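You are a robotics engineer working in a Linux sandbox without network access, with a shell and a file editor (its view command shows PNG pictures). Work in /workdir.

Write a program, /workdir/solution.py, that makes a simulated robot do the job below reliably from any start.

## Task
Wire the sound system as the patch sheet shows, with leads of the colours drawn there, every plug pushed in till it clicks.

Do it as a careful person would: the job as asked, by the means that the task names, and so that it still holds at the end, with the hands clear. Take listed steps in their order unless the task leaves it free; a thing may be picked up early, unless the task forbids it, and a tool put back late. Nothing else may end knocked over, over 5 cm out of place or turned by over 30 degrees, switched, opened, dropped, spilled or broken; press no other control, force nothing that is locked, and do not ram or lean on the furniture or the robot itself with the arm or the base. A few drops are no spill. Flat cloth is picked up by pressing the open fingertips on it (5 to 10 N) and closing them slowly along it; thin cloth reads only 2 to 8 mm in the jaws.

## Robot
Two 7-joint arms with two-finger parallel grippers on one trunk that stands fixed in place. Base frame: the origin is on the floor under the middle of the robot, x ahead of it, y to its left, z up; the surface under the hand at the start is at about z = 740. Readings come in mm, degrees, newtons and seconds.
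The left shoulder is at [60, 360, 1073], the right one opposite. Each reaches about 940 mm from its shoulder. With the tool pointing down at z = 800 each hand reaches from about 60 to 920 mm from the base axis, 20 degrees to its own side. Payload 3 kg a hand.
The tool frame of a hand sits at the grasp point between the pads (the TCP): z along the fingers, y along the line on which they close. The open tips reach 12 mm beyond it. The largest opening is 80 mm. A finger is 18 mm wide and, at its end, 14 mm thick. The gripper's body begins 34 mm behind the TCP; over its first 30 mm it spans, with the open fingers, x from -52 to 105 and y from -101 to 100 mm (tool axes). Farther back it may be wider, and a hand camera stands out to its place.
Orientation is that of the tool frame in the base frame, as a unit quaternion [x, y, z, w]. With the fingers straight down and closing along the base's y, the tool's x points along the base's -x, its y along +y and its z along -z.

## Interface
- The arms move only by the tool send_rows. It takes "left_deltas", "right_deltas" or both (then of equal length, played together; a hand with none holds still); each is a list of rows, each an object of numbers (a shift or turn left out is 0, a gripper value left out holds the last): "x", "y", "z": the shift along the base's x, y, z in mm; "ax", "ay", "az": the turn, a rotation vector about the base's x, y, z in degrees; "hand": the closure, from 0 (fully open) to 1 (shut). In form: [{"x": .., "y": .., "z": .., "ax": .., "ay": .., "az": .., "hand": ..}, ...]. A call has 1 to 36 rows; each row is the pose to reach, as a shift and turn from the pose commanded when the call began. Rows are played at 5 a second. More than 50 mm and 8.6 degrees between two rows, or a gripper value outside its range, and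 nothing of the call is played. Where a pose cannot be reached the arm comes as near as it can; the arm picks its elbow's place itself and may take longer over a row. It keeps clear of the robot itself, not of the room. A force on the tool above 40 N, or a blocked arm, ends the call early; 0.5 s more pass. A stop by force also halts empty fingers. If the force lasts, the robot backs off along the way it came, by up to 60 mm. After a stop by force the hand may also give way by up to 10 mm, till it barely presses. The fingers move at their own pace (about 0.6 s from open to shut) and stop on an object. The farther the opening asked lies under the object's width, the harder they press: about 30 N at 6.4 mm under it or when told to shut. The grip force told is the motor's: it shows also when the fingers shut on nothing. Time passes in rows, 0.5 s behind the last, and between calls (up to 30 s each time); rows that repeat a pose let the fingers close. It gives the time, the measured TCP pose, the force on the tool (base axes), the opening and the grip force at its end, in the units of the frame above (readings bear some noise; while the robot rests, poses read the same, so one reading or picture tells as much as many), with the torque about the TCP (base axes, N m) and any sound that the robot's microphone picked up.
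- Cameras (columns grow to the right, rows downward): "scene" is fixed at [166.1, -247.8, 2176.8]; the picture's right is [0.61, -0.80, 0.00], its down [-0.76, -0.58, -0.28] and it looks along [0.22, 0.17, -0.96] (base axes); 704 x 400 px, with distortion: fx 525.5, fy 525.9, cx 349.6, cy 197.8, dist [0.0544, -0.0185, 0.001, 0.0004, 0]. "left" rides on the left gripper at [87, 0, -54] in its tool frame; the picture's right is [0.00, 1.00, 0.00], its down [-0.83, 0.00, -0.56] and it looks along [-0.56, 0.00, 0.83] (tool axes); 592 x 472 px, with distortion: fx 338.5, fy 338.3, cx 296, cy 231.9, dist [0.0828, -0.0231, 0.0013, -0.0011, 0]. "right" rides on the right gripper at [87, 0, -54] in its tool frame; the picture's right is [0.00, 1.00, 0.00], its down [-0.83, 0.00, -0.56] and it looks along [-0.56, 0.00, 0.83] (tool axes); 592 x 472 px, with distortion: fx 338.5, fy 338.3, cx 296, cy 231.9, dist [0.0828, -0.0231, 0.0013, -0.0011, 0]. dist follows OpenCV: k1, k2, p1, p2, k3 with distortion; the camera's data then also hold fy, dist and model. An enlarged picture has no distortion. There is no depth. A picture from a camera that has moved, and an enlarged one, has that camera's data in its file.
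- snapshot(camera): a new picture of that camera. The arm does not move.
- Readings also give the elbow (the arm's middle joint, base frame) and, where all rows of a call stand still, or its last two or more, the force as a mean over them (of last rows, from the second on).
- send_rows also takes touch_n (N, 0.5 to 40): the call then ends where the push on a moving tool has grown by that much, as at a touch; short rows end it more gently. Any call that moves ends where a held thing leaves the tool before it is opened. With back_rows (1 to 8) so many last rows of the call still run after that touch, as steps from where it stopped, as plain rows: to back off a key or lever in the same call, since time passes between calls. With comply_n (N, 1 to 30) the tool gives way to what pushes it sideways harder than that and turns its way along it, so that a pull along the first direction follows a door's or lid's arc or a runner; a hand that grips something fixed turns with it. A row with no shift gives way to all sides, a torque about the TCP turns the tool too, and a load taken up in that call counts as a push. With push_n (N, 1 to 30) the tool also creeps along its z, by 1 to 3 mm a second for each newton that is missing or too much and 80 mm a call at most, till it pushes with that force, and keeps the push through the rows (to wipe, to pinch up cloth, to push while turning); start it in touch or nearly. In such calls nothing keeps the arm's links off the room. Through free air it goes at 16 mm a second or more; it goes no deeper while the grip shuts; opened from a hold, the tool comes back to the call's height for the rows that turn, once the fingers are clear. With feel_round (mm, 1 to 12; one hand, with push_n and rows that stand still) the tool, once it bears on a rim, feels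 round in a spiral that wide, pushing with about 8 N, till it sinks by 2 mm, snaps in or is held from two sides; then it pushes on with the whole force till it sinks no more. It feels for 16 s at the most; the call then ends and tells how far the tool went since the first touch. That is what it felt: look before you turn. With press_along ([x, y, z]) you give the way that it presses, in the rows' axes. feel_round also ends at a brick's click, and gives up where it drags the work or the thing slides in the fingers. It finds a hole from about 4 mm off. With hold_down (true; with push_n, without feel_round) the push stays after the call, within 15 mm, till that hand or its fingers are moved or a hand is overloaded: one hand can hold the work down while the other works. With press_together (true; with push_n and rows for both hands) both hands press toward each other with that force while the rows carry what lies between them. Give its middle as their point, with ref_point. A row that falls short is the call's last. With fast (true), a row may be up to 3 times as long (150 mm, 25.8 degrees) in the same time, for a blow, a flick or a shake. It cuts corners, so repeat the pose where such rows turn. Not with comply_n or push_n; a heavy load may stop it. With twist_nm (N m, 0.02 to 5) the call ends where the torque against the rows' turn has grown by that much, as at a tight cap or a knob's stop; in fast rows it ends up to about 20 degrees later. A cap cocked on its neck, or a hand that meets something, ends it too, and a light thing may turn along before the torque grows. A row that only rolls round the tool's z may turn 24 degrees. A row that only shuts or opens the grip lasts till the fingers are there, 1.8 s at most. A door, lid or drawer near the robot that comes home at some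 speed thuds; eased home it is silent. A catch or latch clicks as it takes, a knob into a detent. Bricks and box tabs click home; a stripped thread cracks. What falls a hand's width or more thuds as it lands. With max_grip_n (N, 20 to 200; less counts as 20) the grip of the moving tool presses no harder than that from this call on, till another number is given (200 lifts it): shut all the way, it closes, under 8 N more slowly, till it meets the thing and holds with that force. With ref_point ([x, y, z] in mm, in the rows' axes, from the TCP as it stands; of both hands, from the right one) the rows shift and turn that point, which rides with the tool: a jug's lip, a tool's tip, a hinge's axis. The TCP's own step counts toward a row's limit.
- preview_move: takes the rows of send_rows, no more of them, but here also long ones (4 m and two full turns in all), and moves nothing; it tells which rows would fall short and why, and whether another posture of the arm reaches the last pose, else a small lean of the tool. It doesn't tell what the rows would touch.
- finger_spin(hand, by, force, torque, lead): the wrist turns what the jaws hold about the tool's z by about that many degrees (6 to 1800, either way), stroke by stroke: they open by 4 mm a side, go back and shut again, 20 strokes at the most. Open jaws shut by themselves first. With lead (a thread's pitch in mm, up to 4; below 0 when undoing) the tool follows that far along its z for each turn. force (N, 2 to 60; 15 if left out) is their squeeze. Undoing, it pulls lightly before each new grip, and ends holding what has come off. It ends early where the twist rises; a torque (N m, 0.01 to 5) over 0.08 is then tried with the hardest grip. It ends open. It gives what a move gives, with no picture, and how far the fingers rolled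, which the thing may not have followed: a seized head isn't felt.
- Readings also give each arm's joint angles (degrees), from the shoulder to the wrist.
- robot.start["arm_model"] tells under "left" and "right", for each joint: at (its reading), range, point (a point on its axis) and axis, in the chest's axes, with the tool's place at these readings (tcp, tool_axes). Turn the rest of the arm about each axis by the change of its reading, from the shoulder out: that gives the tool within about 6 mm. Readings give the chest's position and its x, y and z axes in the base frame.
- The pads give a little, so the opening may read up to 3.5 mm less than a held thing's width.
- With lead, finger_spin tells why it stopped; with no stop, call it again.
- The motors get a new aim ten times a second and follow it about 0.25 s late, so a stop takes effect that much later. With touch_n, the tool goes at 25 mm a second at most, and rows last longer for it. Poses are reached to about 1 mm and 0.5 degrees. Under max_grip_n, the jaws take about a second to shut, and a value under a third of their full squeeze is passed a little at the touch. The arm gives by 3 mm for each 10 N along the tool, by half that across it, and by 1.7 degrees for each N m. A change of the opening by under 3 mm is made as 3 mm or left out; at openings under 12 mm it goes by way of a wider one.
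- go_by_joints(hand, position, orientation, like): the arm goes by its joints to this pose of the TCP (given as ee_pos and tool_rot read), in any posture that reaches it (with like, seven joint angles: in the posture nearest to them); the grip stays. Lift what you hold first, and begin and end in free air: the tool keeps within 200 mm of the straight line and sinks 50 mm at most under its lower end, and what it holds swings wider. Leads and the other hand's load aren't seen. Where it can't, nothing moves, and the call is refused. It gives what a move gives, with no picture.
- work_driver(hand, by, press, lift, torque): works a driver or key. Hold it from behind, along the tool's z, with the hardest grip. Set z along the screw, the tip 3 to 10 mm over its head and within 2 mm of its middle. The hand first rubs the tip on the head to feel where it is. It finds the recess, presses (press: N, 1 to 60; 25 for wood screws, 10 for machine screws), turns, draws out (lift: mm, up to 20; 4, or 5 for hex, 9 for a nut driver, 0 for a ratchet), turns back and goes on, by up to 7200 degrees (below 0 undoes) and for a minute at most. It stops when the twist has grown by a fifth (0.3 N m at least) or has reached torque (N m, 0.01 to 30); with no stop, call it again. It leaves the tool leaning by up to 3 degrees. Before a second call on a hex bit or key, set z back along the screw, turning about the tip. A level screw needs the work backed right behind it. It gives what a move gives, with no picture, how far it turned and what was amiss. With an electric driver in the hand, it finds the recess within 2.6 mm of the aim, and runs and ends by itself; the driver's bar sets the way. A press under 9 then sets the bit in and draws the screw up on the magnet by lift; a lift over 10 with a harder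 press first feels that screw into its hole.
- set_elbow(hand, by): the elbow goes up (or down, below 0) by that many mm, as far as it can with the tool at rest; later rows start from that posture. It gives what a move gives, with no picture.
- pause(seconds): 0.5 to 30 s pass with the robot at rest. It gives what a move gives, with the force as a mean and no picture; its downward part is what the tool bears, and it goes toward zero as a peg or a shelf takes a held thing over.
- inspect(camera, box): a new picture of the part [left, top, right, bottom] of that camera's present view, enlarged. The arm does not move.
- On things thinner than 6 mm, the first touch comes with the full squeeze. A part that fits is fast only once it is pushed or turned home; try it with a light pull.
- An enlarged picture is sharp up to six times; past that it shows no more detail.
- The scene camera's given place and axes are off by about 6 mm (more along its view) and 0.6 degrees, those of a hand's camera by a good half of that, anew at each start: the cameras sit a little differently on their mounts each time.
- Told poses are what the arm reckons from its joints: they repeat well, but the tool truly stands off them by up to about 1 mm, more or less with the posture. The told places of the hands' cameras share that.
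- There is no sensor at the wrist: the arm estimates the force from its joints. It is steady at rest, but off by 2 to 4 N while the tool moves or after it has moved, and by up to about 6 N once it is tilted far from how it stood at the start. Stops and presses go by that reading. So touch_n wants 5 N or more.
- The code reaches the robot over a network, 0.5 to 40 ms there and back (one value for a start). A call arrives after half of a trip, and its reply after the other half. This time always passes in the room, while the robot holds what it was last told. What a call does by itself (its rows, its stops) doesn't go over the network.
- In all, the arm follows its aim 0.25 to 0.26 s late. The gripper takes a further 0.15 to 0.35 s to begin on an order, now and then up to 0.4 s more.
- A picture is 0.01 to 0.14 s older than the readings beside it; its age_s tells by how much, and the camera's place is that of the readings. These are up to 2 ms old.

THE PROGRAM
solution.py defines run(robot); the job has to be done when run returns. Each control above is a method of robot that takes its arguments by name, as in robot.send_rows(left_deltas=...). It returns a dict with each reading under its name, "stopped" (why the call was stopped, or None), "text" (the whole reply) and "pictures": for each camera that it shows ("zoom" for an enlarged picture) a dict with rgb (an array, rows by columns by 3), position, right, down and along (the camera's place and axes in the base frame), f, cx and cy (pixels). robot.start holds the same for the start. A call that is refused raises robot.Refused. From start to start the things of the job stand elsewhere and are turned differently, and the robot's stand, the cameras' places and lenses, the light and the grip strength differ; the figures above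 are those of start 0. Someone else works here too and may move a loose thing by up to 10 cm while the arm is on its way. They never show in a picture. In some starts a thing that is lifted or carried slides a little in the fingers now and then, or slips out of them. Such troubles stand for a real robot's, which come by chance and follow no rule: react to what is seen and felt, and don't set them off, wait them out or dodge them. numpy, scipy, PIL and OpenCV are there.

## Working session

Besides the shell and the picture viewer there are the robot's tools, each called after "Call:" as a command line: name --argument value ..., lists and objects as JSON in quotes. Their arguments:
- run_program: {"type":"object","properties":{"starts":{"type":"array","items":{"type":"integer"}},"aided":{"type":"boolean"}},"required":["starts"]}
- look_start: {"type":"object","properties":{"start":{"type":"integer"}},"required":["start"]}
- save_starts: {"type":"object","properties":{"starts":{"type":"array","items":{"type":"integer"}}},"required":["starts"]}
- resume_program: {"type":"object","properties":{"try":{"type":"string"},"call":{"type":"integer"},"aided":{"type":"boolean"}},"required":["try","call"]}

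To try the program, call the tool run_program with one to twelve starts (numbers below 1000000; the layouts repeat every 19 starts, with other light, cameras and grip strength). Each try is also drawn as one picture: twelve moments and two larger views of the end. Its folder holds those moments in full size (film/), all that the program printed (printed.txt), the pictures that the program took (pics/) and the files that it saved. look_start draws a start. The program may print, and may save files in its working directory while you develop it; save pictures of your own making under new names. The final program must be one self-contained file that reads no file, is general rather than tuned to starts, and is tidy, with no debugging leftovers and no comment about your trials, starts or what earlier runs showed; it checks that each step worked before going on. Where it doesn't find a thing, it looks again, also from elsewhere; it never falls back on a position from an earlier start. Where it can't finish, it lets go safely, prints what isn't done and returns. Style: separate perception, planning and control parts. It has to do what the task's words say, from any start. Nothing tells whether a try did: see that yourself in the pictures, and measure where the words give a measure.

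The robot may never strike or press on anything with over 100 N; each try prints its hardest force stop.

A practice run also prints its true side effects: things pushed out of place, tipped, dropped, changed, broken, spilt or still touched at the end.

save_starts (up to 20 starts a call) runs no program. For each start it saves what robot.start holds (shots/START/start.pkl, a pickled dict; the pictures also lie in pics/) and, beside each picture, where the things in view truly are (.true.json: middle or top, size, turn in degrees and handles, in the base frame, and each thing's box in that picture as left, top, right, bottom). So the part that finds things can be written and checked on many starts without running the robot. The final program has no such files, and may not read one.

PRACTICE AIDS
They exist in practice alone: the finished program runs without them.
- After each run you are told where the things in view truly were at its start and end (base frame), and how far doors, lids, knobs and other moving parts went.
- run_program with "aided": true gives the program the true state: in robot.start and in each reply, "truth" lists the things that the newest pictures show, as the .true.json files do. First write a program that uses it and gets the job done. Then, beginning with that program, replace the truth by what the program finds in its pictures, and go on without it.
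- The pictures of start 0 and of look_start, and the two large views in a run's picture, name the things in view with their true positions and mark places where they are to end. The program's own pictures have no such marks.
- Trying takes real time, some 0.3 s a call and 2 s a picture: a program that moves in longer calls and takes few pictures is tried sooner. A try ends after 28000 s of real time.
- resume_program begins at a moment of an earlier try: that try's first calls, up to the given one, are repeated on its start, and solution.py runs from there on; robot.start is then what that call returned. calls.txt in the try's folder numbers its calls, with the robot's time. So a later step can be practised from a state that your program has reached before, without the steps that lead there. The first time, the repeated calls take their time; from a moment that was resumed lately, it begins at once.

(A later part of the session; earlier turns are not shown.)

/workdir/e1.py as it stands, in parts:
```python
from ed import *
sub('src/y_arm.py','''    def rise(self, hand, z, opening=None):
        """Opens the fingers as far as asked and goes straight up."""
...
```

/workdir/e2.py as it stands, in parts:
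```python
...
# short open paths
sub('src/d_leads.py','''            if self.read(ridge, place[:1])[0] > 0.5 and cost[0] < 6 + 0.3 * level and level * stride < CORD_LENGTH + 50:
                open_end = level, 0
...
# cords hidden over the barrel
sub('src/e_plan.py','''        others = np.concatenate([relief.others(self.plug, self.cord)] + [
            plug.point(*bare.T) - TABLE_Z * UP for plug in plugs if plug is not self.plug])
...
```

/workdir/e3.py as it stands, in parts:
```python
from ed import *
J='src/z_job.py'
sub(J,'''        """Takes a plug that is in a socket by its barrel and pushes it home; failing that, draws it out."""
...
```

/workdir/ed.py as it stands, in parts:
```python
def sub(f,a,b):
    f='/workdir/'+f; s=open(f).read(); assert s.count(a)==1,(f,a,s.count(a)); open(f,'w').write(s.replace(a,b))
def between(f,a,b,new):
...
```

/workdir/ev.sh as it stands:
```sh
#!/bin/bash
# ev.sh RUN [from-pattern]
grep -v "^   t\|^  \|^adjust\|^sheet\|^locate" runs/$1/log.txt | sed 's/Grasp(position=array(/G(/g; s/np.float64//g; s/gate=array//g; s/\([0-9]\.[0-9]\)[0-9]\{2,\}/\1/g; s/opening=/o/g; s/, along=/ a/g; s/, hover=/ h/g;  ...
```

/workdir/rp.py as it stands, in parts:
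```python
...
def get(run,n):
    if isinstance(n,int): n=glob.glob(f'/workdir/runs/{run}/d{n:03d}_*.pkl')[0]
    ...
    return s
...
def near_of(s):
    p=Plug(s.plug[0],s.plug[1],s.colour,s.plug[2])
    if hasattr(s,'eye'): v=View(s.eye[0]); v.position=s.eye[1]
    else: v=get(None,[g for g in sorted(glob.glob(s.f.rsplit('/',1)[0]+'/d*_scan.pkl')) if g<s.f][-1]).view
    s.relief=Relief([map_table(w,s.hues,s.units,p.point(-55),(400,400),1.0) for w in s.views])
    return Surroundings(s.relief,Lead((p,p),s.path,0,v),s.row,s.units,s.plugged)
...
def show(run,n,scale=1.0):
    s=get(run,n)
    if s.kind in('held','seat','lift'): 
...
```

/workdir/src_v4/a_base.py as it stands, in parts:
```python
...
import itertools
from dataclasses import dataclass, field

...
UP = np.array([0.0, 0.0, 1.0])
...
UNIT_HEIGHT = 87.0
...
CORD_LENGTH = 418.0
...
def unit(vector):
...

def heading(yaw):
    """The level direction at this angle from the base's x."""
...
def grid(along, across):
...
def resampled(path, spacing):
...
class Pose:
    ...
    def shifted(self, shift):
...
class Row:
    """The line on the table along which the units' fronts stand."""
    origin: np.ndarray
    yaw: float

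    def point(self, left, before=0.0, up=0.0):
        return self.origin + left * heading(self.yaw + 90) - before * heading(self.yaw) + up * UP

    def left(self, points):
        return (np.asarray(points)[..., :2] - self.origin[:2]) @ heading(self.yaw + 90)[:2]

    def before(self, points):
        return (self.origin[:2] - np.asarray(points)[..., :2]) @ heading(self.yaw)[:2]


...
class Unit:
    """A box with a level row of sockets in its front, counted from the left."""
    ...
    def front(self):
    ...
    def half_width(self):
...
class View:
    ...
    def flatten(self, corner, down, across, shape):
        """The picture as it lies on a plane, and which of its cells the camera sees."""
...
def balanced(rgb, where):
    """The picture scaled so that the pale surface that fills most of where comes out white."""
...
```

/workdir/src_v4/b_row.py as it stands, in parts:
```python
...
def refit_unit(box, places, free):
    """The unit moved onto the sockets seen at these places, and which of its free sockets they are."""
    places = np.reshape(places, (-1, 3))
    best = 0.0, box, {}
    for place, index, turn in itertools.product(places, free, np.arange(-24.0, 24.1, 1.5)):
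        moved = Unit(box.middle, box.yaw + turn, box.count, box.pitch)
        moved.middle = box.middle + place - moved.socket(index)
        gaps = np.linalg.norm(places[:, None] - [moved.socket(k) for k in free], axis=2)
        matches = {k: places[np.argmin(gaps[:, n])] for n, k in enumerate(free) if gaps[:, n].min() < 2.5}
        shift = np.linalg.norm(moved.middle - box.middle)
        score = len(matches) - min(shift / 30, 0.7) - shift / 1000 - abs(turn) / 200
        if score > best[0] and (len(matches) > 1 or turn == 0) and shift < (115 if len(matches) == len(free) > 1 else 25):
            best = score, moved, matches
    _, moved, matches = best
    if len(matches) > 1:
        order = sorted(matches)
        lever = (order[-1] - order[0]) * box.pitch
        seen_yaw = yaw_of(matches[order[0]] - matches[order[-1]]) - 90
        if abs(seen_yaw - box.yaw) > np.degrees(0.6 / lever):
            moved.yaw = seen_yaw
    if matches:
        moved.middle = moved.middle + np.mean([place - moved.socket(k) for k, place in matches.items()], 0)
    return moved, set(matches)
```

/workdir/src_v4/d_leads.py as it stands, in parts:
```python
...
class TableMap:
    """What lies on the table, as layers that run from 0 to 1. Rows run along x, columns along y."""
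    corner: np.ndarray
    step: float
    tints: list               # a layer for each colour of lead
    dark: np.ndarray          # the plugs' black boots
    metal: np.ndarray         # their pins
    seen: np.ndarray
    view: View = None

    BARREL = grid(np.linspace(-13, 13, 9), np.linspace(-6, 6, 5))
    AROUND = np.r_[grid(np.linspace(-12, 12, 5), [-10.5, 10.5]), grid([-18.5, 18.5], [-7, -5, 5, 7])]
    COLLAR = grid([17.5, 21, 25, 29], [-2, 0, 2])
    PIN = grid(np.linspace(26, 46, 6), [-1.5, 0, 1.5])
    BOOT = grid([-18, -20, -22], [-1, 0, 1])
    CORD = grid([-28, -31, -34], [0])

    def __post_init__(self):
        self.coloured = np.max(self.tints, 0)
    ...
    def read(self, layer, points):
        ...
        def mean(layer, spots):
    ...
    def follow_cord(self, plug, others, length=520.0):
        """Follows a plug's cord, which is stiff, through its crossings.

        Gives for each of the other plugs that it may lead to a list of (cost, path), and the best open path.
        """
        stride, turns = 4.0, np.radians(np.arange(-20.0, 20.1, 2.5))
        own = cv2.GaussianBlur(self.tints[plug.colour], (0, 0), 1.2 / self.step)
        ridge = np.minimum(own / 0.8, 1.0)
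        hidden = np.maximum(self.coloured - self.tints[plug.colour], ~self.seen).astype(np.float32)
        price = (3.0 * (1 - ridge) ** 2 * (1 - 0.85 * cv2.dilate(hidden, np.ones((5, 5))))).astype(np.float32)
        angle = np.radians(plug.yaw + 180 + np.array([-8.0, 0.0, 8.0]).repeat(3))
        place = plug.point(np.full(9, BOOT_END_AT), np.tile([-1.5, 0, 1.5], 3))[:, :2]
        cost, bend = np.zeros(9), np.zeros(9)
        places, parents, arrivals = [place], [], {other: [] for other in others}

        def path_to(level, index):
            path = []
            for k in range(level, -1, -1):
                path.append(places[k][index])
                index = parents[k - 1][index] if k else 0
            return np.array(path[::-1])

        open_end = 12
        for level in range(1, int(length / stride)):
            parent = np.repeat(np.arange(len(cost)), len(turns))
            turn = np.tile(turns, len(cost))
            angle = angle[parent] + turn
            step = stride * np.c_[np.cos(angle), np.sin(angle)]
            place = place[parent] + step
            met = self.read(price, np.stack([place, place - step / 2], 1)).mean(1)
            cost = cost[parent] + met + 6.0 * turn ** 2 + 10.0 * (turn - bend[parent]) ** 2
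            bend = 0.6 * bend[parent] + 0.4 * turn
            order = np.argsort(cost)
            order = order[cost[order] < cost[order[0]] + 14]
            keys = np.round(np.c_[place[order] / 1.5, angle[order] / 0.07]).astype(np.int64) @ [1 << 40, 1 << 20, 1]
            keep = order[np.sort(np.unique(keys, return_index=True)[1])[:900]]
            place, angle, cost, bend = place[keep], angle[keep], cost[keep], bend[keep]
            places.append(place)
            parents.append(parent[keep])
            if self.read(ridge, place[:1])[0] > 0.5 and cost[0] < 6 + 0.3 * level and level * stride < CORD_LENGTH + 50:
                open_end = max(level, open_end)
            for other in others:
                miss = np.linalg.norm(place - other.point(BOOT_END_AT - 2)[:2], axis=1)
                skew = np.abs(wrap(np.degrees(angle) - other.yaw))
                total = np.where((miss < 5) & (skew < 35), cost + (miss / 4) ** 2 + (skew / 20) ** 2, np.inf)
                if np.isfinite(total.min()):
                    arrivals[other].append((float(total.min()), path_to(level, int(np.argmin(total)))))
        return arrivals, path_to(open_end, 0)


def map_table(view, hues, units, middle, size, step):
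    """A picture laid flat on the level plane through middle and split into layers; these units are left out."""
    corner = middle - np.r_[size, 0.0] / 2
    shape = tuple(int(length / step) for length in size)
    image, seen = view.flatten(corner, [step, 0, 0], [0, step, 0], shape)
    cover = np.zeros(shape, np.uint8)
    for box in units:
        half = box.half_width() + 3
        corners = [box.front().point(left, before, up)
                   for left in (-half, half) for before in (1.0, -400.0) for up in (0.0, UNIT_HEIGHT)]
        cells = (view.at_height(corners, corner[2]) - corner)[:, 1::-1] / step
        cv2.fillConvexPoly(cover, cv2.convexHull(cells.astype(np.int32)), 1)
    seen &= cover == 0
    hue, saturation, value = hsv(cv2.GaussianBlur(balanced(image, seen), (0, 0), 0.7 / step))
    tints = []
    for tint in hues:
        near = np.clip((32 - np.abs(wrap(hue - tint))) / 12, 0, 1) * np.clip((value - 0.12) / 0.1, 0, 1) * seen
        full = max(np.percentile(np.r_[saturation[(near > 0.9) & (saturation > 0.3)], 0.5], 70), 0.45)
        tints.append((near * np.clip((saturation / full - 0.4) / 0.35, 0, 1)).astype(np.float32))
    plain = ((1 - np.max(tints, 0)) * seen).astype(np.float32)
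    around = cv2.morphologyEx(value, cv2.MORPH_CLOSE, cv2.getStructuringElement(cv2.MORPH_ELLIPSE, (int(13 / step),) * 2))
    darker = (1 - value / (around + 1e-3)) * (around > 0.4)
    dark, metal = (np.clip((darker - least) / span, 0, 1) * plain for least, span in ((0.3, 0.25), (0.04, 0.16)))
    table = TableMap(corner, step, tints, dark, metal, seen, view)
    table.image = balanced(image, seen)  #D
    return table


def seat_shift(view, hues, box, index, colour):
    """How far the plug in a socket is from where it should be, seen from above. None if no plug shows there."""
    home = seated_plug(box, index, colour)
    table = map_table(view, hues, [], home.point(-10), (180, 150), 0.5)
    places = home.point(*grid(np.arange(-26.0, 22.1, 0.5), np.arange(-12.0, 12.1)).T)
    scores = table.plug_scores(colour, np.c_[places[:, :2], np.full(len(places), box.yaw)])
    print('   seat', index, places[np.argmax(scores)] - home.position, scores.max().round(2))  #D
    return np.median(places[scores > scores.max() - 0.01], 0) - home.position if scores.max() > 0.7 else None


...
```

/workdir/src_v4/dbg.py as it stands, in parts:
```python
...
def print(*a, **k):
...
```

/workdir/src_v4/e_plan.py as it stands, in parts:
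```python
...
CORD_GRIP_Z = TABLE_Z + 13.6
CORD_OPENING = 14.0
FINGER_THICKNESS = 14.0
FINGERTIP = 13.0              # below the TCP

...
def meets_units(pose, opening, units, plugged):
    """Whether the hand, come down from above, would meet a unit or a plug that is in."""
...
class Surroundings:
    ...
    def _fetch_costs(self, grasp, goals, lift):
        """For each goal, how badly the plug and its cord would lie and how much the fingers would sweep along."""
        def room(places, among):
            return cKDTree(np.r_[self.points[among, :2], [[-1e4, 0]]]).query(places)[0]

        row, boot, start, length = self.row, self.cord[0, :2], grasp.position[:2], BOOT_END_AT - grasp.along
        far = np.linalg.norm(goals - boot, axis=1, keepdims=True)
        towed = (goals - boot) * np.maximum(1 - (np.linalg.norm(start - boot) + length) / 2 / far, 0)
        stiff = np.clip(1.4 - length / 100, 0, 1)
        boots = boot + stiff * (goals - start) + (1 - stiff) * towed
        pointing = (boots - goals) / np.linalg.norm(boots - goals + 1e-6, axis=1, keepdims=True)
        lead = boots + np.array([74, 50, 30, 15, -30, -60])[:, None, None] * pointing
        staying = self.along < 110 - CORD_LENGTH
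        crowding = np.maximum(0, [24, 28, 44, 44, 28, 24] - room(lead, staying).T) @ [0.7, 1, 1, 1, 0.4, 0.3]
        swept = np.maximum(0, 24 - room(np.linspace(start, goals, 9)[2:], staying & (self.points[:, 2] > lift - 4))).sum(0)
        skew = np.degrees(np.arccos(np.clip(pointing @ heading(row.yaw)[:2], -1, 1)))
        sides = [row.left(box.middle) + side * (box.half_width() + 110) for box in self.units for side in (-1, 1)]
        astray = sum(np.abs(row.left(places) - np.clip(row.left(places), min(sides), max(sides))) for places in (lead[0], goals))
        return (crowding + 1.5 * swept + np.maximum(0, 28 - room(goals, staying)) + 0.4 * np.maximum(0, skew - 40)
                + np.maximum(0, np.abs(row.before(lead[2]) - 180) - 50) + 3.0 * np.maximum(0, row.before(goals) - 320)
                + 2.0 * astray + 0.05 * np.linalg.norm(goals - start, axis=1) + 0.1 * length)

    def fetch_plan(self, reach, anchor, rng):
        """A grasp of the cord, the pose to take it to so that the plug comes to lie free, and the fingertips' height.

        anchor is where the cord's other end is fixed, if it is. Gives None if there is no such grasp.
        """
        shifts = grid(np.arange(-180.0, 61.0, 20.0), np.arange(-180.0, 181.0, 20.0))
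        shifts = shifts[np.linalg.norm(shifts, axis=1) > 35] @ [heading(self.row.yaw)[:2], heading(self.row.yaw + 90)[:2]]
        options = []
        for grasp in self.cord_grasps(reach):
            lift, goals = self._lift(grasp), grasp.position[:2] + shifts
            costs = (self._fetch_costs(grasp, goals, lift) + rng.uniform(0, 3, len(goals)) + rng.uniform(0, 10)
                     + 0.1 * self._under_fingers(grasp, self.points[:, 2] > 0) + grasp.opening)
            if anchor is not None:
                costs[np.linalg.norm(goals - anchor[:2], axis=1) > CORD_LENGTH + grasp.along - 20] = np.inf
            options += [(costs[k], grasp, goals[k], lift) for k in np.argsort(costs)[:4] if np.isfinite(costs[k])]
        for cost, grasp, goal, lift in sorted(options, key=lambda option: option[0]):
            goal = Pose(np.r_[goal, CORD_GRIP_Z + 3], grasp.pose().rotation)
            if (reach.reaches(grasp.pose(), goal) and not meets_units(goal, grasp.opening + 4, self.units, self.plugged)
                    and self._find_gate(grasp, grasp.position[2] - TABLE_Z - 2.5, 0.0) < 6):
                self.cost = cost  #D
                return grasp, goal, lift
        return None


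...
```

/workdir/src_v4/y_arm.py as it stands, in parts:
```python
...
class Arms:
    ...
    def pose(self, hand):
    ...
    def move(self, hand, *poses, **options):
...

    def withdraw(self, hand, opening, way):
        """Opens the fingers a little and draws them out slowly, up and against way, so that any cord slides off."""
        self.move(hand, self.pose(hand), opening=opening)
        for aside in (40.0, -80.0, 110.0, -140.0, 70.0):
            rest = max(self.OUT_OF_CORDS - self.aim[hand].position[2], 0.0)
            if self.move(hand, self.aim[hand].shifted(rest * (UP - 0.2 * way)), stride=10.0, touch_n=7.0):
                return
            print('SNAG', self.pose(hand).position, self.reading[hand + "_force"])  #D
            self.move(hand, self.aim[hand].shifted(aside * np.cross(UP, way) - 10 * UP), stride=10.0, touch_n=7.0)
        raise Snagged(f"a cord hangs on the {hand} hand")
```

```bash
cd /workdir && cat >> src/b_row.py <<'E'
def unit_top(view, box, margin=0):
    """The print on the front part of a unit's top, laid flat at 1 mm, with that much more round it."""
    half = round(box.half_width()) - 4 + margin
    corner = box.front().point(half, margin - 4, UNIT_HEIGHT)
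    image, seen = view.flatten(corner, heading(box.yaw), -heading(box.yaw + 90), (70 + 2 * margin, 2 * half + 1))
    near, wide = (cv2.GaussianBlur(image.astype(np.float32).mean(-1), (0, 0), blur) for blur in (1.0, 4.0))
    return (near - wide) / (wide + 20) * ndimage.minimum_filter(seen, 9)


def find_top(view, box, top):
    """The unit moved to where its top, as unit_top gave it, shows now. None if it doesn't show."""
    for reach, turns in ((120, np.arange(-30.0, 30.1, 2.0)), (5, np.arange(-2.0, 2.1, 0.25))):
        options = []
        for yaw in box.yaw + turns:
            around = unit_top(view, replace(box, yaw=yaw), reach)
            _, match, _, (column, row) = cv2.minMaxLoc(cv2.matchTemplate(around, top, cv2.TM_CCORR_NORMED))
            shift = (row - reach) * heading(yaw) - (column - reach) * heading(yaw + 90)
            options.append((match, replace(box, middle=box.middle + shift, yaw=yaw)))
        match, box = max(options, key=lambda option: option[0])
    print('   top', round(match, 2))  #D
    return box if match > 0.5 else None


def table_depth(view, row):
    """How far the table reaches before the row, or as far as the picture shows it."""
    corner = row.point(row.left(view.position) + 300, 200)
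    image, seen = view.flatten(corner, -2 * heading(row.yaw), -2 * heading(row.yaw + 90), (200, 300))
    pale = ((balanced(image, seen).min(-1) > 0.55) & seen).sum(1) > 0.4 * seen.sum(1) + 10
    return 200.0 + 2.0 * np.argmin(np.r_[pale, False])


E
sed -i 's/^from dataclasses import dataclass, field$/from dataclasses import dataclass, field, replace/' src/a_base.py
python3 build.py lib
cat > e4.py <<'E'
from rp import *
import time
for run in sorted(glob.glob('runs/01[36]_start*')):
    r=run.split('/')[1]
    ds=[]
    for f in sorted(glob.glob(run+'/d*_scan.pkl'))[:14:3]:
        s=get(None,f); ds.append(table_depth(s.view,s.row))
    print(r,s.row.origin.round(),round(s.row.yaw,1),ds)
ref=get('016_start108',48)
box=ref.units[1]
# true pose of the crossover in picture 48, from its plugs
box=replace(box,middle=box.middle+[-7,-15,0],yaw=box.yaw+2.9)
top=unit_top(ref.view,box)
for f in sorted(glob.glob('runs/016_start108/d*_seat.pkl'))[:22]+sorted(glob.glob('runs/016_start108/d*_scan.pkl'))[18:24]+sorted(glob.glob('runs/016_start108/d*_end.pkl')):
    s=get(None,f); t=time.time(); b=find_top(s.view,ref.units[1],top)
    print(f[-14:],getattr(s,'number',None),b and (b.middle.round(1),round(b.yaw,1)),round(time.time()-t,1))
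E
python3 e4.py 2>&1 | paste - - | cut -c1-250
```

```text
013_start100 [642. 166. 740.] 0.1 [np.float64(350.0), np.float64(350.0), np.float64(350.0), np.float64(350.0), np.float64(350.0)]	013_start101 [589.  15. 740.] 0.1 [np.float64(350.0), np.float64(350.0), np.float64(350.0), np.float64(350.0), np.float6
013_start102 [590.  14. 740.] 0.1 [np.float64(350.0), np.float64(350.0), np.float64(350.0), np.float64(352.0)]	013_start103 [590.  66. 740.] -0.1 [np.float64(350.0), np.float64(350.0), np.float64(352.0), np.float64(350.0)]
013_start104 [689.  64. 740.] 0.1 [np.float64(350.0), np.float64(350.0), np.float64(350.0), np.float64(352.0), np.float64(350.0)]	013_start105 [590. 216. 740.] 0.0 [np.float64(350.0), np.float64(350.0), np.float64(350.0), np.float64(350.0), np.float6
013_start106 [689.  65. 740.] 0.0 [np.float64(350.0), np.float64(350.0), np.float64(350.0), np.float64(350.0)]	013_start95 [641.  15. 740.] 0.1 [np.float64(350.0), np.float64(350.0), np.float64(350.0), np.float64(352.0)]
013_start96 [590. 117. 740.] 0.1 [np.float64(350.0), np.float64(348.0), np.float64(350.0), np.float64(350.0)]	013_start97 [691. 165. 740.] 0.0 [np.float64(350.0), np.float64(350.0), np.float64(350.0), np.float64(350.0), np.float64(350.0)]
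013_start98 [590.  66. 740.] -0.0 [np.float64(350.0), np.float64(350.0), np.float64(350.0), np.float64(350.0), np.float64(350.0)]	013_start99 [591. 116. 740.] 0.1 [np.float64(350.0), np.float64(350.0), np.float64(350.0), np.float64(350.0), np.float64
016_start101 [589.  15. 740.] 0.1 [np.float64(350.0), np.float64(350.0), np.float64(350.0), np.float64(350.0)]	016_start102 [590.  14. 740.] 0.1 [np.float64(350.0), np.float64(350.0), np.float64(350.0), np.float64(352.0)]
016_start107 [591.  65. 740.] -0.0 [np.float64(350.0), np.float64(350.0), np.float64(352.0), np.float64(350.0), np.float64(352.0)]	016_start108 [690.  66. 740.] -0.0 [np.float64(350.0), np.float64(350.0), np.float64(350.0), np.float64(350.0), np.floa
016_start109 [589.  64. 740.] 0.0 [np.float64(352.0), np.float64(350.0), np.float64(350.0), np.float64(352.0), np.float64(350.0)]	016_start110 [639.  16. 740.] 0.1 [np.float64(350.0), np.float64(350.0), np.float64(350.0), np.float64(350.0), np.float6
016_start111 [590.  17. 740.] 0.1 [np.float64(350.0), np.float64(350.0), np.float64(350.0), np.float64(350.0)]	016_start112 [689. 216. 740.] 0.0 [np.float64(350.0), np.float64(350.0), np.float64(350.0), np.float64(350.0), np.float64(350.0)]
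016_start113 [742. 216. 740.] -0.1 [np.float64(352.0), np.float64(352.0), np.float64(352.0), np.float64(352.0), np.float64(352.0)]	016_start114 [640.  15. 740.] 0.1 [np.float64(350.0), np.float64(350.0), np.float64(352.0), np.float64(352.0)]
016_start115 [590. 114. 740.] -0.1 [np.float64(350.0), np.float64(350.0), np.float64(348.0), np.float64(350.0)]	016_start116 [690. 166. 740.] 0.1 [np.float64(350.0), np.float64(350.0), np.float64(350.0), np.float64(350.0), np.float64(350.0)]
   top 0.5	/d047_seat.pkl 0 None 1.7
   top 0.95	/d048_seat.pkl 1 (array([685. ,  50.8, 786. ]), np.float64(2.8)) 1.5
   top 0.44	/d049_seat.pkl 2 None 1.6
   top 0.1	/d050_seat.pkl 3 None 1.5
   top 0.93	/d051_seat.pkl 1 (array([614.2,  55.2, 786. ]), np.float64(6.3)) 1.3
   top 0.93	/d052_seat.pkl 1 (array([614.2,  55.2, 786. ]), np.float64(6.3)) 1.5
   top 0.93	/d053_seat.pkl 1 (array([614.2,  55.2, 786. ]), np.float64(6.5)) 1.9
   top 0.57	/d058_seat.pkl 0 (array([609.2,  48.8, 786. ]), np.float64(8.5)) 1.7
   top 0.91	/d059_seat.pkl 1 (array([609.1,  48.7, 786. ]), np.float64(9.0)) 1.4
   top 0.92	/d060_seat.pkl 1 (array([609.1,  49.8, 786. ]), np.float64(8.5)) 1.6
   top 0.91	/d061_seat.pkl 1 (array([609.1,  48.7, 786. ]), np.float64(9.0)) 1.7
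   top 0.92	/d062_seat.pkl 1 (array([609.1,  48.7, 786. ]), np.float64(9.0)) 1.6
   top 0.54	/d069_seat.pkl 0 (array([604.8,  40.8, 786. ]), np.float64(12.3)) 1.6
   top 0.93	/d070_seat.pkl 1 (array([603.6,  41.6, 786. ]), np.float64(11.5)) 1.6
   top 0.93	/d071_seat.pkl 1 (array([603.6,  41.6, 786. ]), np.float64(11.5)) 1.6
   top 0.93	/d072_seat.pkl 1 (array([603.6,  41.6, 786. ]), np.float64(11.8)) 1.6
   top 0.92	/d073_seat.pkl 1 (array([604.6,  41.8, 786. ]), np.float64(11.5)) 1.7
   top 0.61	/d080_seat.pkl 0 (array([591. ,  35.6, 786. ]), np.float64(14.3)) 1.6
   top 0.92	/d081_seat.pkl 1 (array([591.9,  35.4, 786. ]), np.float64(14.8)) 1.6
   top 0.92	/d082_seat.pkl 1 (array([591.9,  35.4, 786. ]), np.float64(14.5)) 1.6
   top 0.91	/d083_seat.pkl 1 (array([591.9,  35.4, 786. ]), np.float64(14.5)) 1.4
   top 0.92	/d084_seat.pkl 1 (array([591.9,  35.4, 786. ]), np.float64(14.8)) 1.2
   top 0.48	/d056_scan.pkl None None 1.6
   top 0.46	/d063_scan.pkl None None 1.6
   top 0.53	/d065_scan.pkl None (array([608.4,  47.7, 786. ]), np.float64(9.0)) 1.6
   top 0.56	/d067_scan.pkl None (array([605.4,  43. , 786. ]), np.float64(10.8)) 1.6
   top 0.52	/d074_scan.pkl None (array([603.8,  40.6, 786. ]), np.float64(11.5)) 1.7
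   top 0.74	/d076_scan.pkl None (array([594.8,  29.4, 786. ]), np.float64(16.3)) 1.5
   top 0.82	8/d186_end.pkl None (array([590.4,  46. , 786. ]), np.float64(11.3)) 1.7
   top 0.68	8/d187_end.pkl None (array([591.2,  47.2, 786. ]), np.float64(11.3)) 1.6
```

```bash
cd /workdir && cat ed.py && cat > p1.py <<'E'
from ed import *
A,B,D,P,Y,Z=('src/'+n for n in ('a_base.py','b_row.py','d_leads.py','e_plan.py','y_arm.py','z_job.py'))
sub(A,'''    origin: np.ndarray
    yaw: float

    def point(self, left''','''    origin: np.ndarray
    yaw: float
    depth: float = np.inf     # of the table before it

    def point(self, left''')
# small refits only
sub(B,'''        moved = Unit(box.middle, box.yaw + turn, box.count, box.pitch)
''','''        moved = replace(box, yaw=box.yaw + turn)
''')
sub(B,'''        score = len(matches) - min(shift / 30, 0.7) - shift / 1000 - abs(turn) / 200
        if score > best[0] and (len(matches) > 1 or turn == 0) and shift < (115 if len(matches) == len(free) > 1 else 25):
''','''        score = len(matches) - shift / 30 - abs(turn) / 200
        if score > best[0] and (len(matches) > 1 or turn == 0) and shift < 20:
''')
sub(B,'np.arange(-24.0, 24.1, 1.5)','np.arange(-12.0, 12.1, 1.5)')
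# table edge
sub(D,'''    seen: np.ndarray
    view: View = None
''','''    seen: np.ndarray
    beyond: np.ndarray = None     # what is past the table's edge
    view: View = None
''')
sub(D,'''        Gives for each of the other plugs that it may lead to a list of (cost, path), and the best open path.
''','''        Gives for each of the other plugs that it may lead to a list of (cost, path), and the best open path.
        Where that hangs over the table's edge, it is drawn straight on to the cord's full length.
''')
sub(D,'''        open_end = 12
''','''        open_end, hanging = 12, None
''')
sub(D,'''                open_end = max(level, open_end)
''','''                open_end = max(level, open_end)
            over = (self.read(self.beyond, place) > 0.5) & (cost < min(cost[0] + 2, 6 + 0.1 * level))
            if hanging is None and over.any() and 3 < level < CORD_LENGTH / stride:
                path = path_to(level, int(np.argmax(over)))
                rest = (CORD_LENGTH - level * stride) * unit(path[-1] - path[-3])
                hanging = resampled(np.r_[path, [path[-1] + rest]], stride)
''')
sub(D,'''        return arrivals, path_to(open_end, 0)
''','''        return arrivals, path_to(open_end, 0) if hanging is None else hanging
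''')
sub(D,'''def map_table(view, hues, units, middle, size, step):
    """A picture laid flat on the level plane through middle and split into layers; these units are left out."""
''','''def map_table(view, hues, row, units, middle, size, step):
    """A picture laid flat on the level plane through middle and split into layers; these units are left out."""
''')
sub(D,'''    seen &= cover == 0
''','''    beyond = row.before(corner[:2] + step * np.moveaxis(np.indices(shape), 0, -1)) > row.depth
    seen &= (cover == 0) & ~beyond
''')
sub(D,'TableMap(corner, step, tints, dark, metal, seen, view)','TableMap(corner, step, tints, dark, metal, seen, beyond.astype(np.float32), view)')
sub(D,'map_table(view, hues, [], home.point(-10)','map_table(view, hues, box.front(), [], home.point(-10)')
sub(P,'3.0 * np.maximum(0, row.before(goals) - 320)','3.0 * np.maximum(0, row.before(goals) + 50 - row.depth)')
sub(P,'grid(np.arange(-180.0, 61.0, 20.0), np.arange(-180.0, 181.0, 20.0))','grid(np.arange(-180.0, 201.0, 20.0), np.arange(-180.0, 181.0, 20.0))')
sub(P,'meets_units(goal, grasp.opening + 4, self.units','meets_units(goal, LOOSE_OPENING, self.units')
sub(P,'''CORD_OPENING = 14.0
''','''CORD_OPENING = 14.0
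LOOSE_OPENING = 32.0          # lets a barrel through, however it lies
''')
between(Y,'    def withdraw(','        raise Snagged','''    def withdraw(self, hand, opening, way, lean):
        """Opens the fingers a little and draws them out slowly, up and leaning against way, so that any cord slides off.

        Once over the things they open wider, lest a plug is caught between them.
        """
        self.move(hand, self.pose(hand), opening=opening)
        slow, out = dict(stride=10.0, touch_n=7.0), UP - lean * way
        self.move(hand, self.aim[hand].shifted(60 * out), **slow)
        for aside in (40.0, -80.0, 110.0, -140.0, 70.0):
            rest = max(self.OUT_OF_CORDS - self.aim[hand].position[2], 0.0)
            if self.move(hand, self.aim[hand].shifted(rest * out), opening=max(opening, 50.0), **slow):
                return
            print('SNAG', self.pose(hand).position, self.reading[hand + "_force"])  #D
            self.move(hand, self.aim[hand].shifted(aside * np.cross(UP, way) - 10 * UP), **slow)
''')
E
grep -n "def between" -A8 ed.py
```

```text
def sub(f,a,b):
    f='/workdir/'+f; s=open(f).read(); assert s.count(a)==1,(f,a,s.count(a)); open(f,'w').write(s.replace(a,b))
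def between(f,a,b,new):
    f='/workdir/'+f; s=open(f).read(); assert s.count(a)==1,(a,s.count(a)); i=s.index(a); j=s.index(b,i) if b else len(s); open(f,'w').write(s[:i]+new+s[j:])
3:def between(f,a,b,new):
4-    f='/workdir/'+f; s=open(f).read(); assert s.count(a)==1,(a,s.count(a)); i=s.index(a); j=s.index(b,i) if b else len(s); open(f,'w').write(s[:i]+new+s[j:])
```

```bash
cd /workdir && grep -h -B8 -A2 "pop" runs/016_start116/log.txt | sed 's/ j\[[-0-9, ]*\]//' | cut -c1-180; grep -h "heard: pop" -B1 runs/016_start110/log.txt | sed 's/ j\[[-0-9, ]*\]//' | cut -c1-180;  ./ev.sh 016_start116 170 | awk '/^SCAN [0-9]+ 2 /{f=1} f' | head -60
```

```text
FETCH None
   t435.8 l n1 [626.1 193.6 975.9] e[-0.3 -0.  -0.7] r[ 0.1 -0.3  0.3] F[0.7, -0.3, -1.2] w80.1  
   t438.2 l n9 [ 459.9  510.1 1072.9] e[-0.5 -0.9 -1.1] r[ 0.   0.1 -0.3] F[0.6, -2.0, 0.1] w80.1  
   t442.1 r n13 [667.4 -69.5 872. ] e[ 0.3  0.2 -0.1] r[0.1 0.2 0.2] F[-1.8, -0.5, -0.1] w25.2  
   t443.5 r n1 [667.4 -69.5 843. ] e[-0.8 -0.   0.2] r[0.1 0.2 0.2] F[-0.7, -0.6, -0.9] w25.2  
   t446.7 r n13 [667.4 -69.5 793. ] e[-0.2  0.3 -0.2] r[0.1 0.2 0.2] F[-1.1, 1.1, -0.2] w25.2 {'touch_n': 9.0} 
   t447.8 r n1 [667.4 -69.5 793. ] e[-0.4 -0.4 -0.6] r[ 0.   0.3 -0. ] F[-2.4, -1.3, -0.8] w15.0  
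RESEAT (2, 1) 0.43611677240747454 True False [-0.4 -0.4 -0.6]
   t450.3 r n10 [629.4 -69.7 792.4] e[-0.  -0.  -0.1] r[0.1 0.1 0.1] F[0.4, 0.4, 0.4] w15.0  ['heard: pop']
   t451.7 r n4 [614.4 -69.6 792.3] e[-0.1 -0.1 -0.7] r[0.1 0.2 0.2] F[0.7, -1.1, 1.0] w15.0  
   t452.6 r n1 [614.4 -69.6 822. ] e[-0.7 -0.2 -0.1] r[0.1 0.2 0.1] F[-0.9, 0.6, 1.2] w15.0  
--
SEATS {(0, 2): [2.7, 2.0], (0, 1): [1.7, 2.0], (1, 1): [1.3, 1.0], (1, 0): [1.3, 2.0], (1, 2): [1.2, -0.0], (1, 3): [1.8, 1.0], (1, 4): [2.0, -0.0], (1, 5): [2.2, -0.0], (2, 0): [0
   t799.9 r n1 [ 669.1 -261.1  986.9] e[-0.6 -0.8 -0.9] r[-0.1 -0.1  0.4] F[-1.5, 1.2, 0.9] w79.8  
   t802.7 r n8 [ 459.9 -509.9 1072.9] e[-0.2 -0.8 -0.1] r[0.1 0.3 0.3] F[-0.7, 1.1, 0.3] w79.8  
   t804.8 l n7 [ 561.4  285.6 1028.2] e[ 0.   0.5 -0.5] r[-0.  -0.1 -0.2] F[0.6, -0.5, -0.2] w79.8  
   t807.2 l n8 [ 561.8  -34.4 1028.2] e[ 0.4  0.1 -0.2] r[-0.  -0.2 -0.3] F[0.7, -1.4, -1.4] w79.8  
   t811.1 l n13 [ 459.9  510.1 1072.9] e[ 0.8 -0.6 -0.2] r[ 0.  -0.2 -0. ] F[1.4, 0.3, 0.0] w79.8  
   t811.1 r n13 [ 459.9 -509.9 1072.9] e[-1.2 -2.1 -0.4] r[0.1 0.3 0.3] F[-1.1, 0.3, -0.3] w79.8  
All leads are wired.
SUMMARY {'STEP': 20, 'SCAN': 20, 'FETCH': 7, 'MISSED': 0, 'PUSH': 13, 'snap': 13, 'RESEAT': 1, 'SNAG': 0, 'TRACK': 0, 'pop': 1, 'thud': 0} real 1369
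RESEAT (3, 1) 0.7509829637387212 True False [-0.8  0.5 -1. ]
   t806.4 r n10 [ 563.5 -400.4  791.4] e[-0.9 -0.  -0.8] r[ 0.2  0.1 -0.5] F[-0.7, -0.8, -1.1] w15.0  ['heard: pop']
--
RESEAT (3, 1) -0.24879561002298697 True False [0.2 0.2 0.4]
   t1228.6 r n10 [ 563.5 -400.9  793. ] e[ 0.3 -0.6  0.2] r[-0.   0.1 -0.2] F[0.0, -1.7, -1.1] w14.7  ['heard: pop']
--
RESEAT (3, 1) -0.09603866252166172 True False [ 0.1  0.1 -0.3]
   t1706.1 r n10 [ 562.9 -401.2  792.5] e[-0.   0.1  0. ] r[0.1 0.2 0.2] F[-0.7, -0.4, -1.9] w14.7  ['heard: pop']
--
RESEAT (1, 4) -0.2743627991960453 True False [ 0.3 -0.3 -0.2]
   t2149.5 r n10 [578.7 -52.3 792.5] e[ 0.3 -0.4 -0.1] r[-0.2 -0.1  0.1] F[-0.4, -0.1, -2.4] w15.0  ['heard: pop']
--
RESEAT (1, 5) -0.7849862989396413 True False [ 0.8 -0.5  0. ]
   t2731.6 r n10 [579.  -97.8 792.6] e[ 1.6 -0.9 -0.1] r[ 0.1 -0.  -0. ] F[-0.9, -0.3, -2.9] w15.0  ['heard: pop']
--
RESEAT (1, 5) -0.2763634385959581 True False [ 0.3 -0.5  0.5]
   t3157.2 r n10 [578.2 -97.6 792.8] e[ 0.6 -0.1  0.3] r[-0.  -0.   0.2] F[-1.0, -1.0, -0.7] w14.7  ['heard: pop']
SCAN 46 2 [] [(552, -150, 2, 1.73), (546, -224, 23, 1.72), (570, -288, 24, 1.71), (551, -81, 2, 1.7)] -> [([0, 3], 2.7, 416), ([2, 1], 2.9, 416)] 20.0
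STEP 2 (1, 4) left [551. -81. 746.] 2 0.39 stuck 0
CLOSE 47 []
GRASP 0 True [0.  0.1 0. ] -1 1.68 0 G([548.93, -80.89, 754.5 ] y0.8 t12, o28 a-2 h0.0, ([0., 0., 0.]))
PUSH (1, 4) True True [ 2.3 -0.5 -0.7] [-0.   -0.68  0.67]
SCAN 49 2 [(1, 4)] [(694, 119, 0, 1.0), (559, -142, -60, 1.75), (545, -225, 23, 1.73), (570, -288, 24, 1.72)] -> [([0, 1], 4.0, 440), ([2, 3], 3.0, 416)] 20.0
STEP 2 (3, 1) right [ 559. -142.  746.] -60 0.87 stuck 0
CLOSE 50 []
GRASP 0 True [-0.5 -0.4  0. ] 0 1.69 0 G([ 557.82, -140.22,  754.5 ] y-60.0 t12, o28 a-2 h0.0, ([0., 0., 0.]))
PUSH (3, 1) True True [-1.1 -0.6 -0.1] [-0.   -0.89  0.42]
SCAN 52 2 [] [(544, -225, 22, 1.76), (568, -288, 22, 1.74)] -> [([1, 0], 2.9, 420)] 20.0
STEP 2 (3, 2) right [ 568. -288.  746.] 22 0.24 stuck 0
CLOSE 53 []
GRASP 0 True [2.  0.4 0. ] -1 1.72 0 G([ 568.39, -288.74,  754.5 ] y21.1 t12, o28 a-2 h0.0, ([0., 0., 0.]))
PUSH (3, 2) True True [ 2.8 -2.  -0.2] [-0.   -1.89  0.31]
SCAN 55 2 [(3, 2)] [(693, -287, 0, 1.0), (584, -179, 34, 1.74)] -> [([1, 0], 3.4, 432)] 20.0
STEP 2 (1, 5) right [ 584. -179.  746.] 34 0.67 stuck 0
CLOSE 56 []
GRASP 0 True [ 1.1 -0.5  0. ] 0 1.75 0 G([ 578.48, -183.88,  754.5 ] y34.0 t12, o28 a-8 h18.0, ([-49.74, -33.55,   0.  ]))
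PUSH (1, 5) True True [2.8 0.5 0.2] [-0.   -1.65  0.41]
SEATS {(0, 2): [2.7, 2.0], (0, 1): [1.7, 2.0], (1, 1): [1.3, 1.0], (1, 0): [1.3, 2.0], (1, 2): [1.2, -0.0], (1, 3): [1.8, 1.0], (1, 4): [2.0, -0.0], (1, 5): [2.2, -0.0], 
All leads are wired.
SUMMARY {'STEP': 20, 'SCAN': 20, 'FETCH': 7, 'MISSED': 0, 'PUSH': 13, 'snap': 13, 'RESEAT': 1, 'SNAG': 0, 'TRACK': 0, 'pop': 1, 'thud': 0} real 1369
```

```bash
cd /workdir && ./ev.sh 016_start116 170 | awk '/^SCAN [0-9]+ 1 /{f=1} /^SCAN [0-9]+ 2 /{f=0} f' | grep -v CLOSE | head -50; ls runs/016_start116 | sed -n 14,46p | tr '\n' ' '
```

```text
SCAN 13 1 [] [(602, 35, -25, 1.78), (598, 211, -24, 1.77), (572, 148, -24, 1.77), (573, -26, -24, 1.73)] -> [([0, 3], 2.7, 420), ([1, 2], 4.4, 416)] 20.0
STEP 1 (2, 0) left [573. -26. 746.] -24 0.6 stuck 0
GRASP 0 True [-0.8 -0.3  0. ] -2 1.7 0 G([570.49, -25.78, 754.5 ] y-26.0 t12, o28 a-2 h0.0, ([0., 0., 0.]))
PUSH (2, 0) True True [4.4 0.7 0.2] [-0.01  0.16  0.3 ]
SCAN 16 1 [(2, 0)] [(693, -37, 1, 1.0), (597, 212, -24, 1.78), (571, 150, -23, 1.76), (633, 50, 10, 1.76)] -> [([0, 3], 3.3, 432), ([1, 2], 4.4, 416)] 20.0
STEP 1 (1, 2) left [633.  50. 746.] 10 0.35 stuck 0
GRASP 0 True [-0.2 -1.6  0. ] -1 1.73 0 G([627.74,  47.5 , 754.5 ] y8.8 t12, o28 a-5 h0.0, ([0., 0., 0.]))
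PUSH (1, 2) True True [ 2.5 -0.2 -0.2] [-0.01  0.08  0.2 ]
SCAN 19 1 [] [(598, 211, -21, 1.65), (572, 147, -21, 1.29)] -> [([1, 0], 4.4, 420)] 20.0
STEP 1 (2, 1) right [572. 147. 746.] -21 0.71 stuck 0
GRASP 0 True [ 0.6 -0.8  0. ] -2 1.4 0 G([571.01, 147.27, 754.5 ] y-23.2 t12, o28 a-2 h18.0, ([11.03, -4.73,  0.  ]))
PUSH (2, 1) True True [ 1.8 -1.2  0.9] [-0.   -0.58  0.45]
SCAN 22 1 [(2, 1)] [(693, -84, 0, 1.0), (627, 219, 49, 1.2)] -> [([1, 0], 4.8, 428)] 20.0
STEP 1 (1, 3) left [627. 219. 746.] 49 0.37 stuck 0
GRASP inf True [ 1.5 -1.   0. ] -2 1.59 None None
FETCH None
SCAN 24 1 [(2, 1)] [(694, -84, 0, 1.0), (629, 220, 45, 1.54)] -> [([0, 1], 2.7, 428)] 20.0
STEP 1 (1, 3) left [629. 220. 746.] 45 0.34 stuck 1
GRASP inf True [-0.8 -1.5  0. ] 2 1.62 None None
FETCH None
SEATS {(1, 2): [1.5, 1.0], (2, 0): [-0.7, 1.0], (2, 1): [-0.2, 0.0]}
SCAN 28 1 [(2, 1)] [(693, -84, 0, 1.0), (628, 219, 48, 1.27)] -> [([1, 0], 5.0, 428)] 20.0
STEP 1 (1, 3) left [628. 219. 746.] 48 0.37 stuck 2
GRASP inf True [-0.5 -0.6  0. ] -1 1.63 None None
FETCH None
SCAN 30 1 [(2, 1)] [(694, -84, 0, 1.0), (629, 221, 47, 1.52)] -> [([0, 1], 3.0, 432)] 20.0
STEP 1 (1, 3) left [629. 221. 746.] 47 0.36 stuck 3
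GRASP inf True [-1.  -1.8  0. ] 0 1.63 None None
FETCH None
SCAN 32 1 [(2, 1)] [(694, -85, 0, 1.0), (629, 221, 45, 1.56)] -> [([1, 0], 3.0, 428)] 20.0
STEP 1 (1, 3) left [629. 221. 746.] 45 0.34 stuck 4
GRASP inf True [-1.2 -1.7  0. ] 2 1.62 None None
FETCH None
SEATS {(1, 2): [2.3, 1.0], (2, 0): [-0.5, 1.0], (2, 1): [0.0, 1.0]}
SCAN 36 1 [(2, 1)] [(693, -85, 0, 1.0), (627, 220, 48, 1.27)] -> [([1, 0], 5.1, 428)] 20.0
STEP 1 (1, 3) left [627. 220. 746.] 48 0.37 stuck 5
GRASP inf True [ 0.5 -0.7  0. ] -1 1.6 None None
FETCH None
RESEAT (2, 1) 0.4 True False [-0.4 -0.4 -0.6]
SCAN 38 1 [] [(619, 143, 26, 1.77), (579, -66, -14, 1.58)] -> [([1, 0], 2.2, 420)] 20.0
STEP 1 (1, 3) left [619. 143. 746.] 26 0.28 stuck 0
GRASP 0 True [ 0.4 -0.1  0. ] 0 1.73 0 G([617.25, 142.4 , 754.5 ] y26.0 t12, o28 a-2 h0.0, ([0., 0., 0.]))
PUSH (1, 3) True True [ 2.3 -0.5  0.2] [-0.01 -0.18  0.3 ]
SCAN 41 1 [(1, 3)] [(693, 155, 0, 1.0), (581, -61, -38, 1.78)] -> [([1, 0], 3.0, 436)] 20.0
STEP 1 (2, 1) left [581. -61. 746.] -38 0.71 stuck 0
GRASP 111 True [0.3 0.2 0. ] -1 1.71 -7 G([574.86, -55.73, 754.5 ] y-46.1 t12, o23 a-8 h18.0, ([12.99, 12.46,  0.  ]))
FETCH (G([546.58, -31.95, 757.  ] y-43.5 t4.0, o14.0 a-45.0 h0.0, ([0., 0., 0.])), 'to', array([447.,   8., 757.]), 'lift', 50, 'cost', 28)
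SCAN 43 1 [(1, 3)] [(693, 155, 0, 1.0), (468, -29, -70, 1.74)] -> [([1, 0], 2.5, 432)] 20.0
STEP 1 (2, 1) left [468. -29. 746.] -70 0.71 stuck 1
GRASP 0 True [-1.1  0.1  0. ] -1 1.7 0 G([466.26, -27.1 , 754.5 ] y-71.1 t12, o28 a-2 h18.0, ([-1.93,  5.68,  0.  ]))
d013_scan.pkl d014_close.pkl d015_held.pkl d016_scan.pkl d017_close.pkl d018_held.pkl d019_scan.pkl d020_close.pkl d021_held.pkl d022_scan.pkl d023_close.pkl d024_scan.pkl d025_close.pkl d026_seat.pkl d027_seat.pkl d028_scan.pkl d029_close.pkl d030_scan.pkl d031_close.pkl d032_scan.pkl d033_close.pkl d034_seat.pkl d035_seat.pkl d036_scan.pkl d037_close.pkl d038_scan.pkl d039_close.pkl d040_held.pkl d041_scan.pkl d042_close.pkl d043_scan.pkl d044_close.pkl d045_held.pkl 
```

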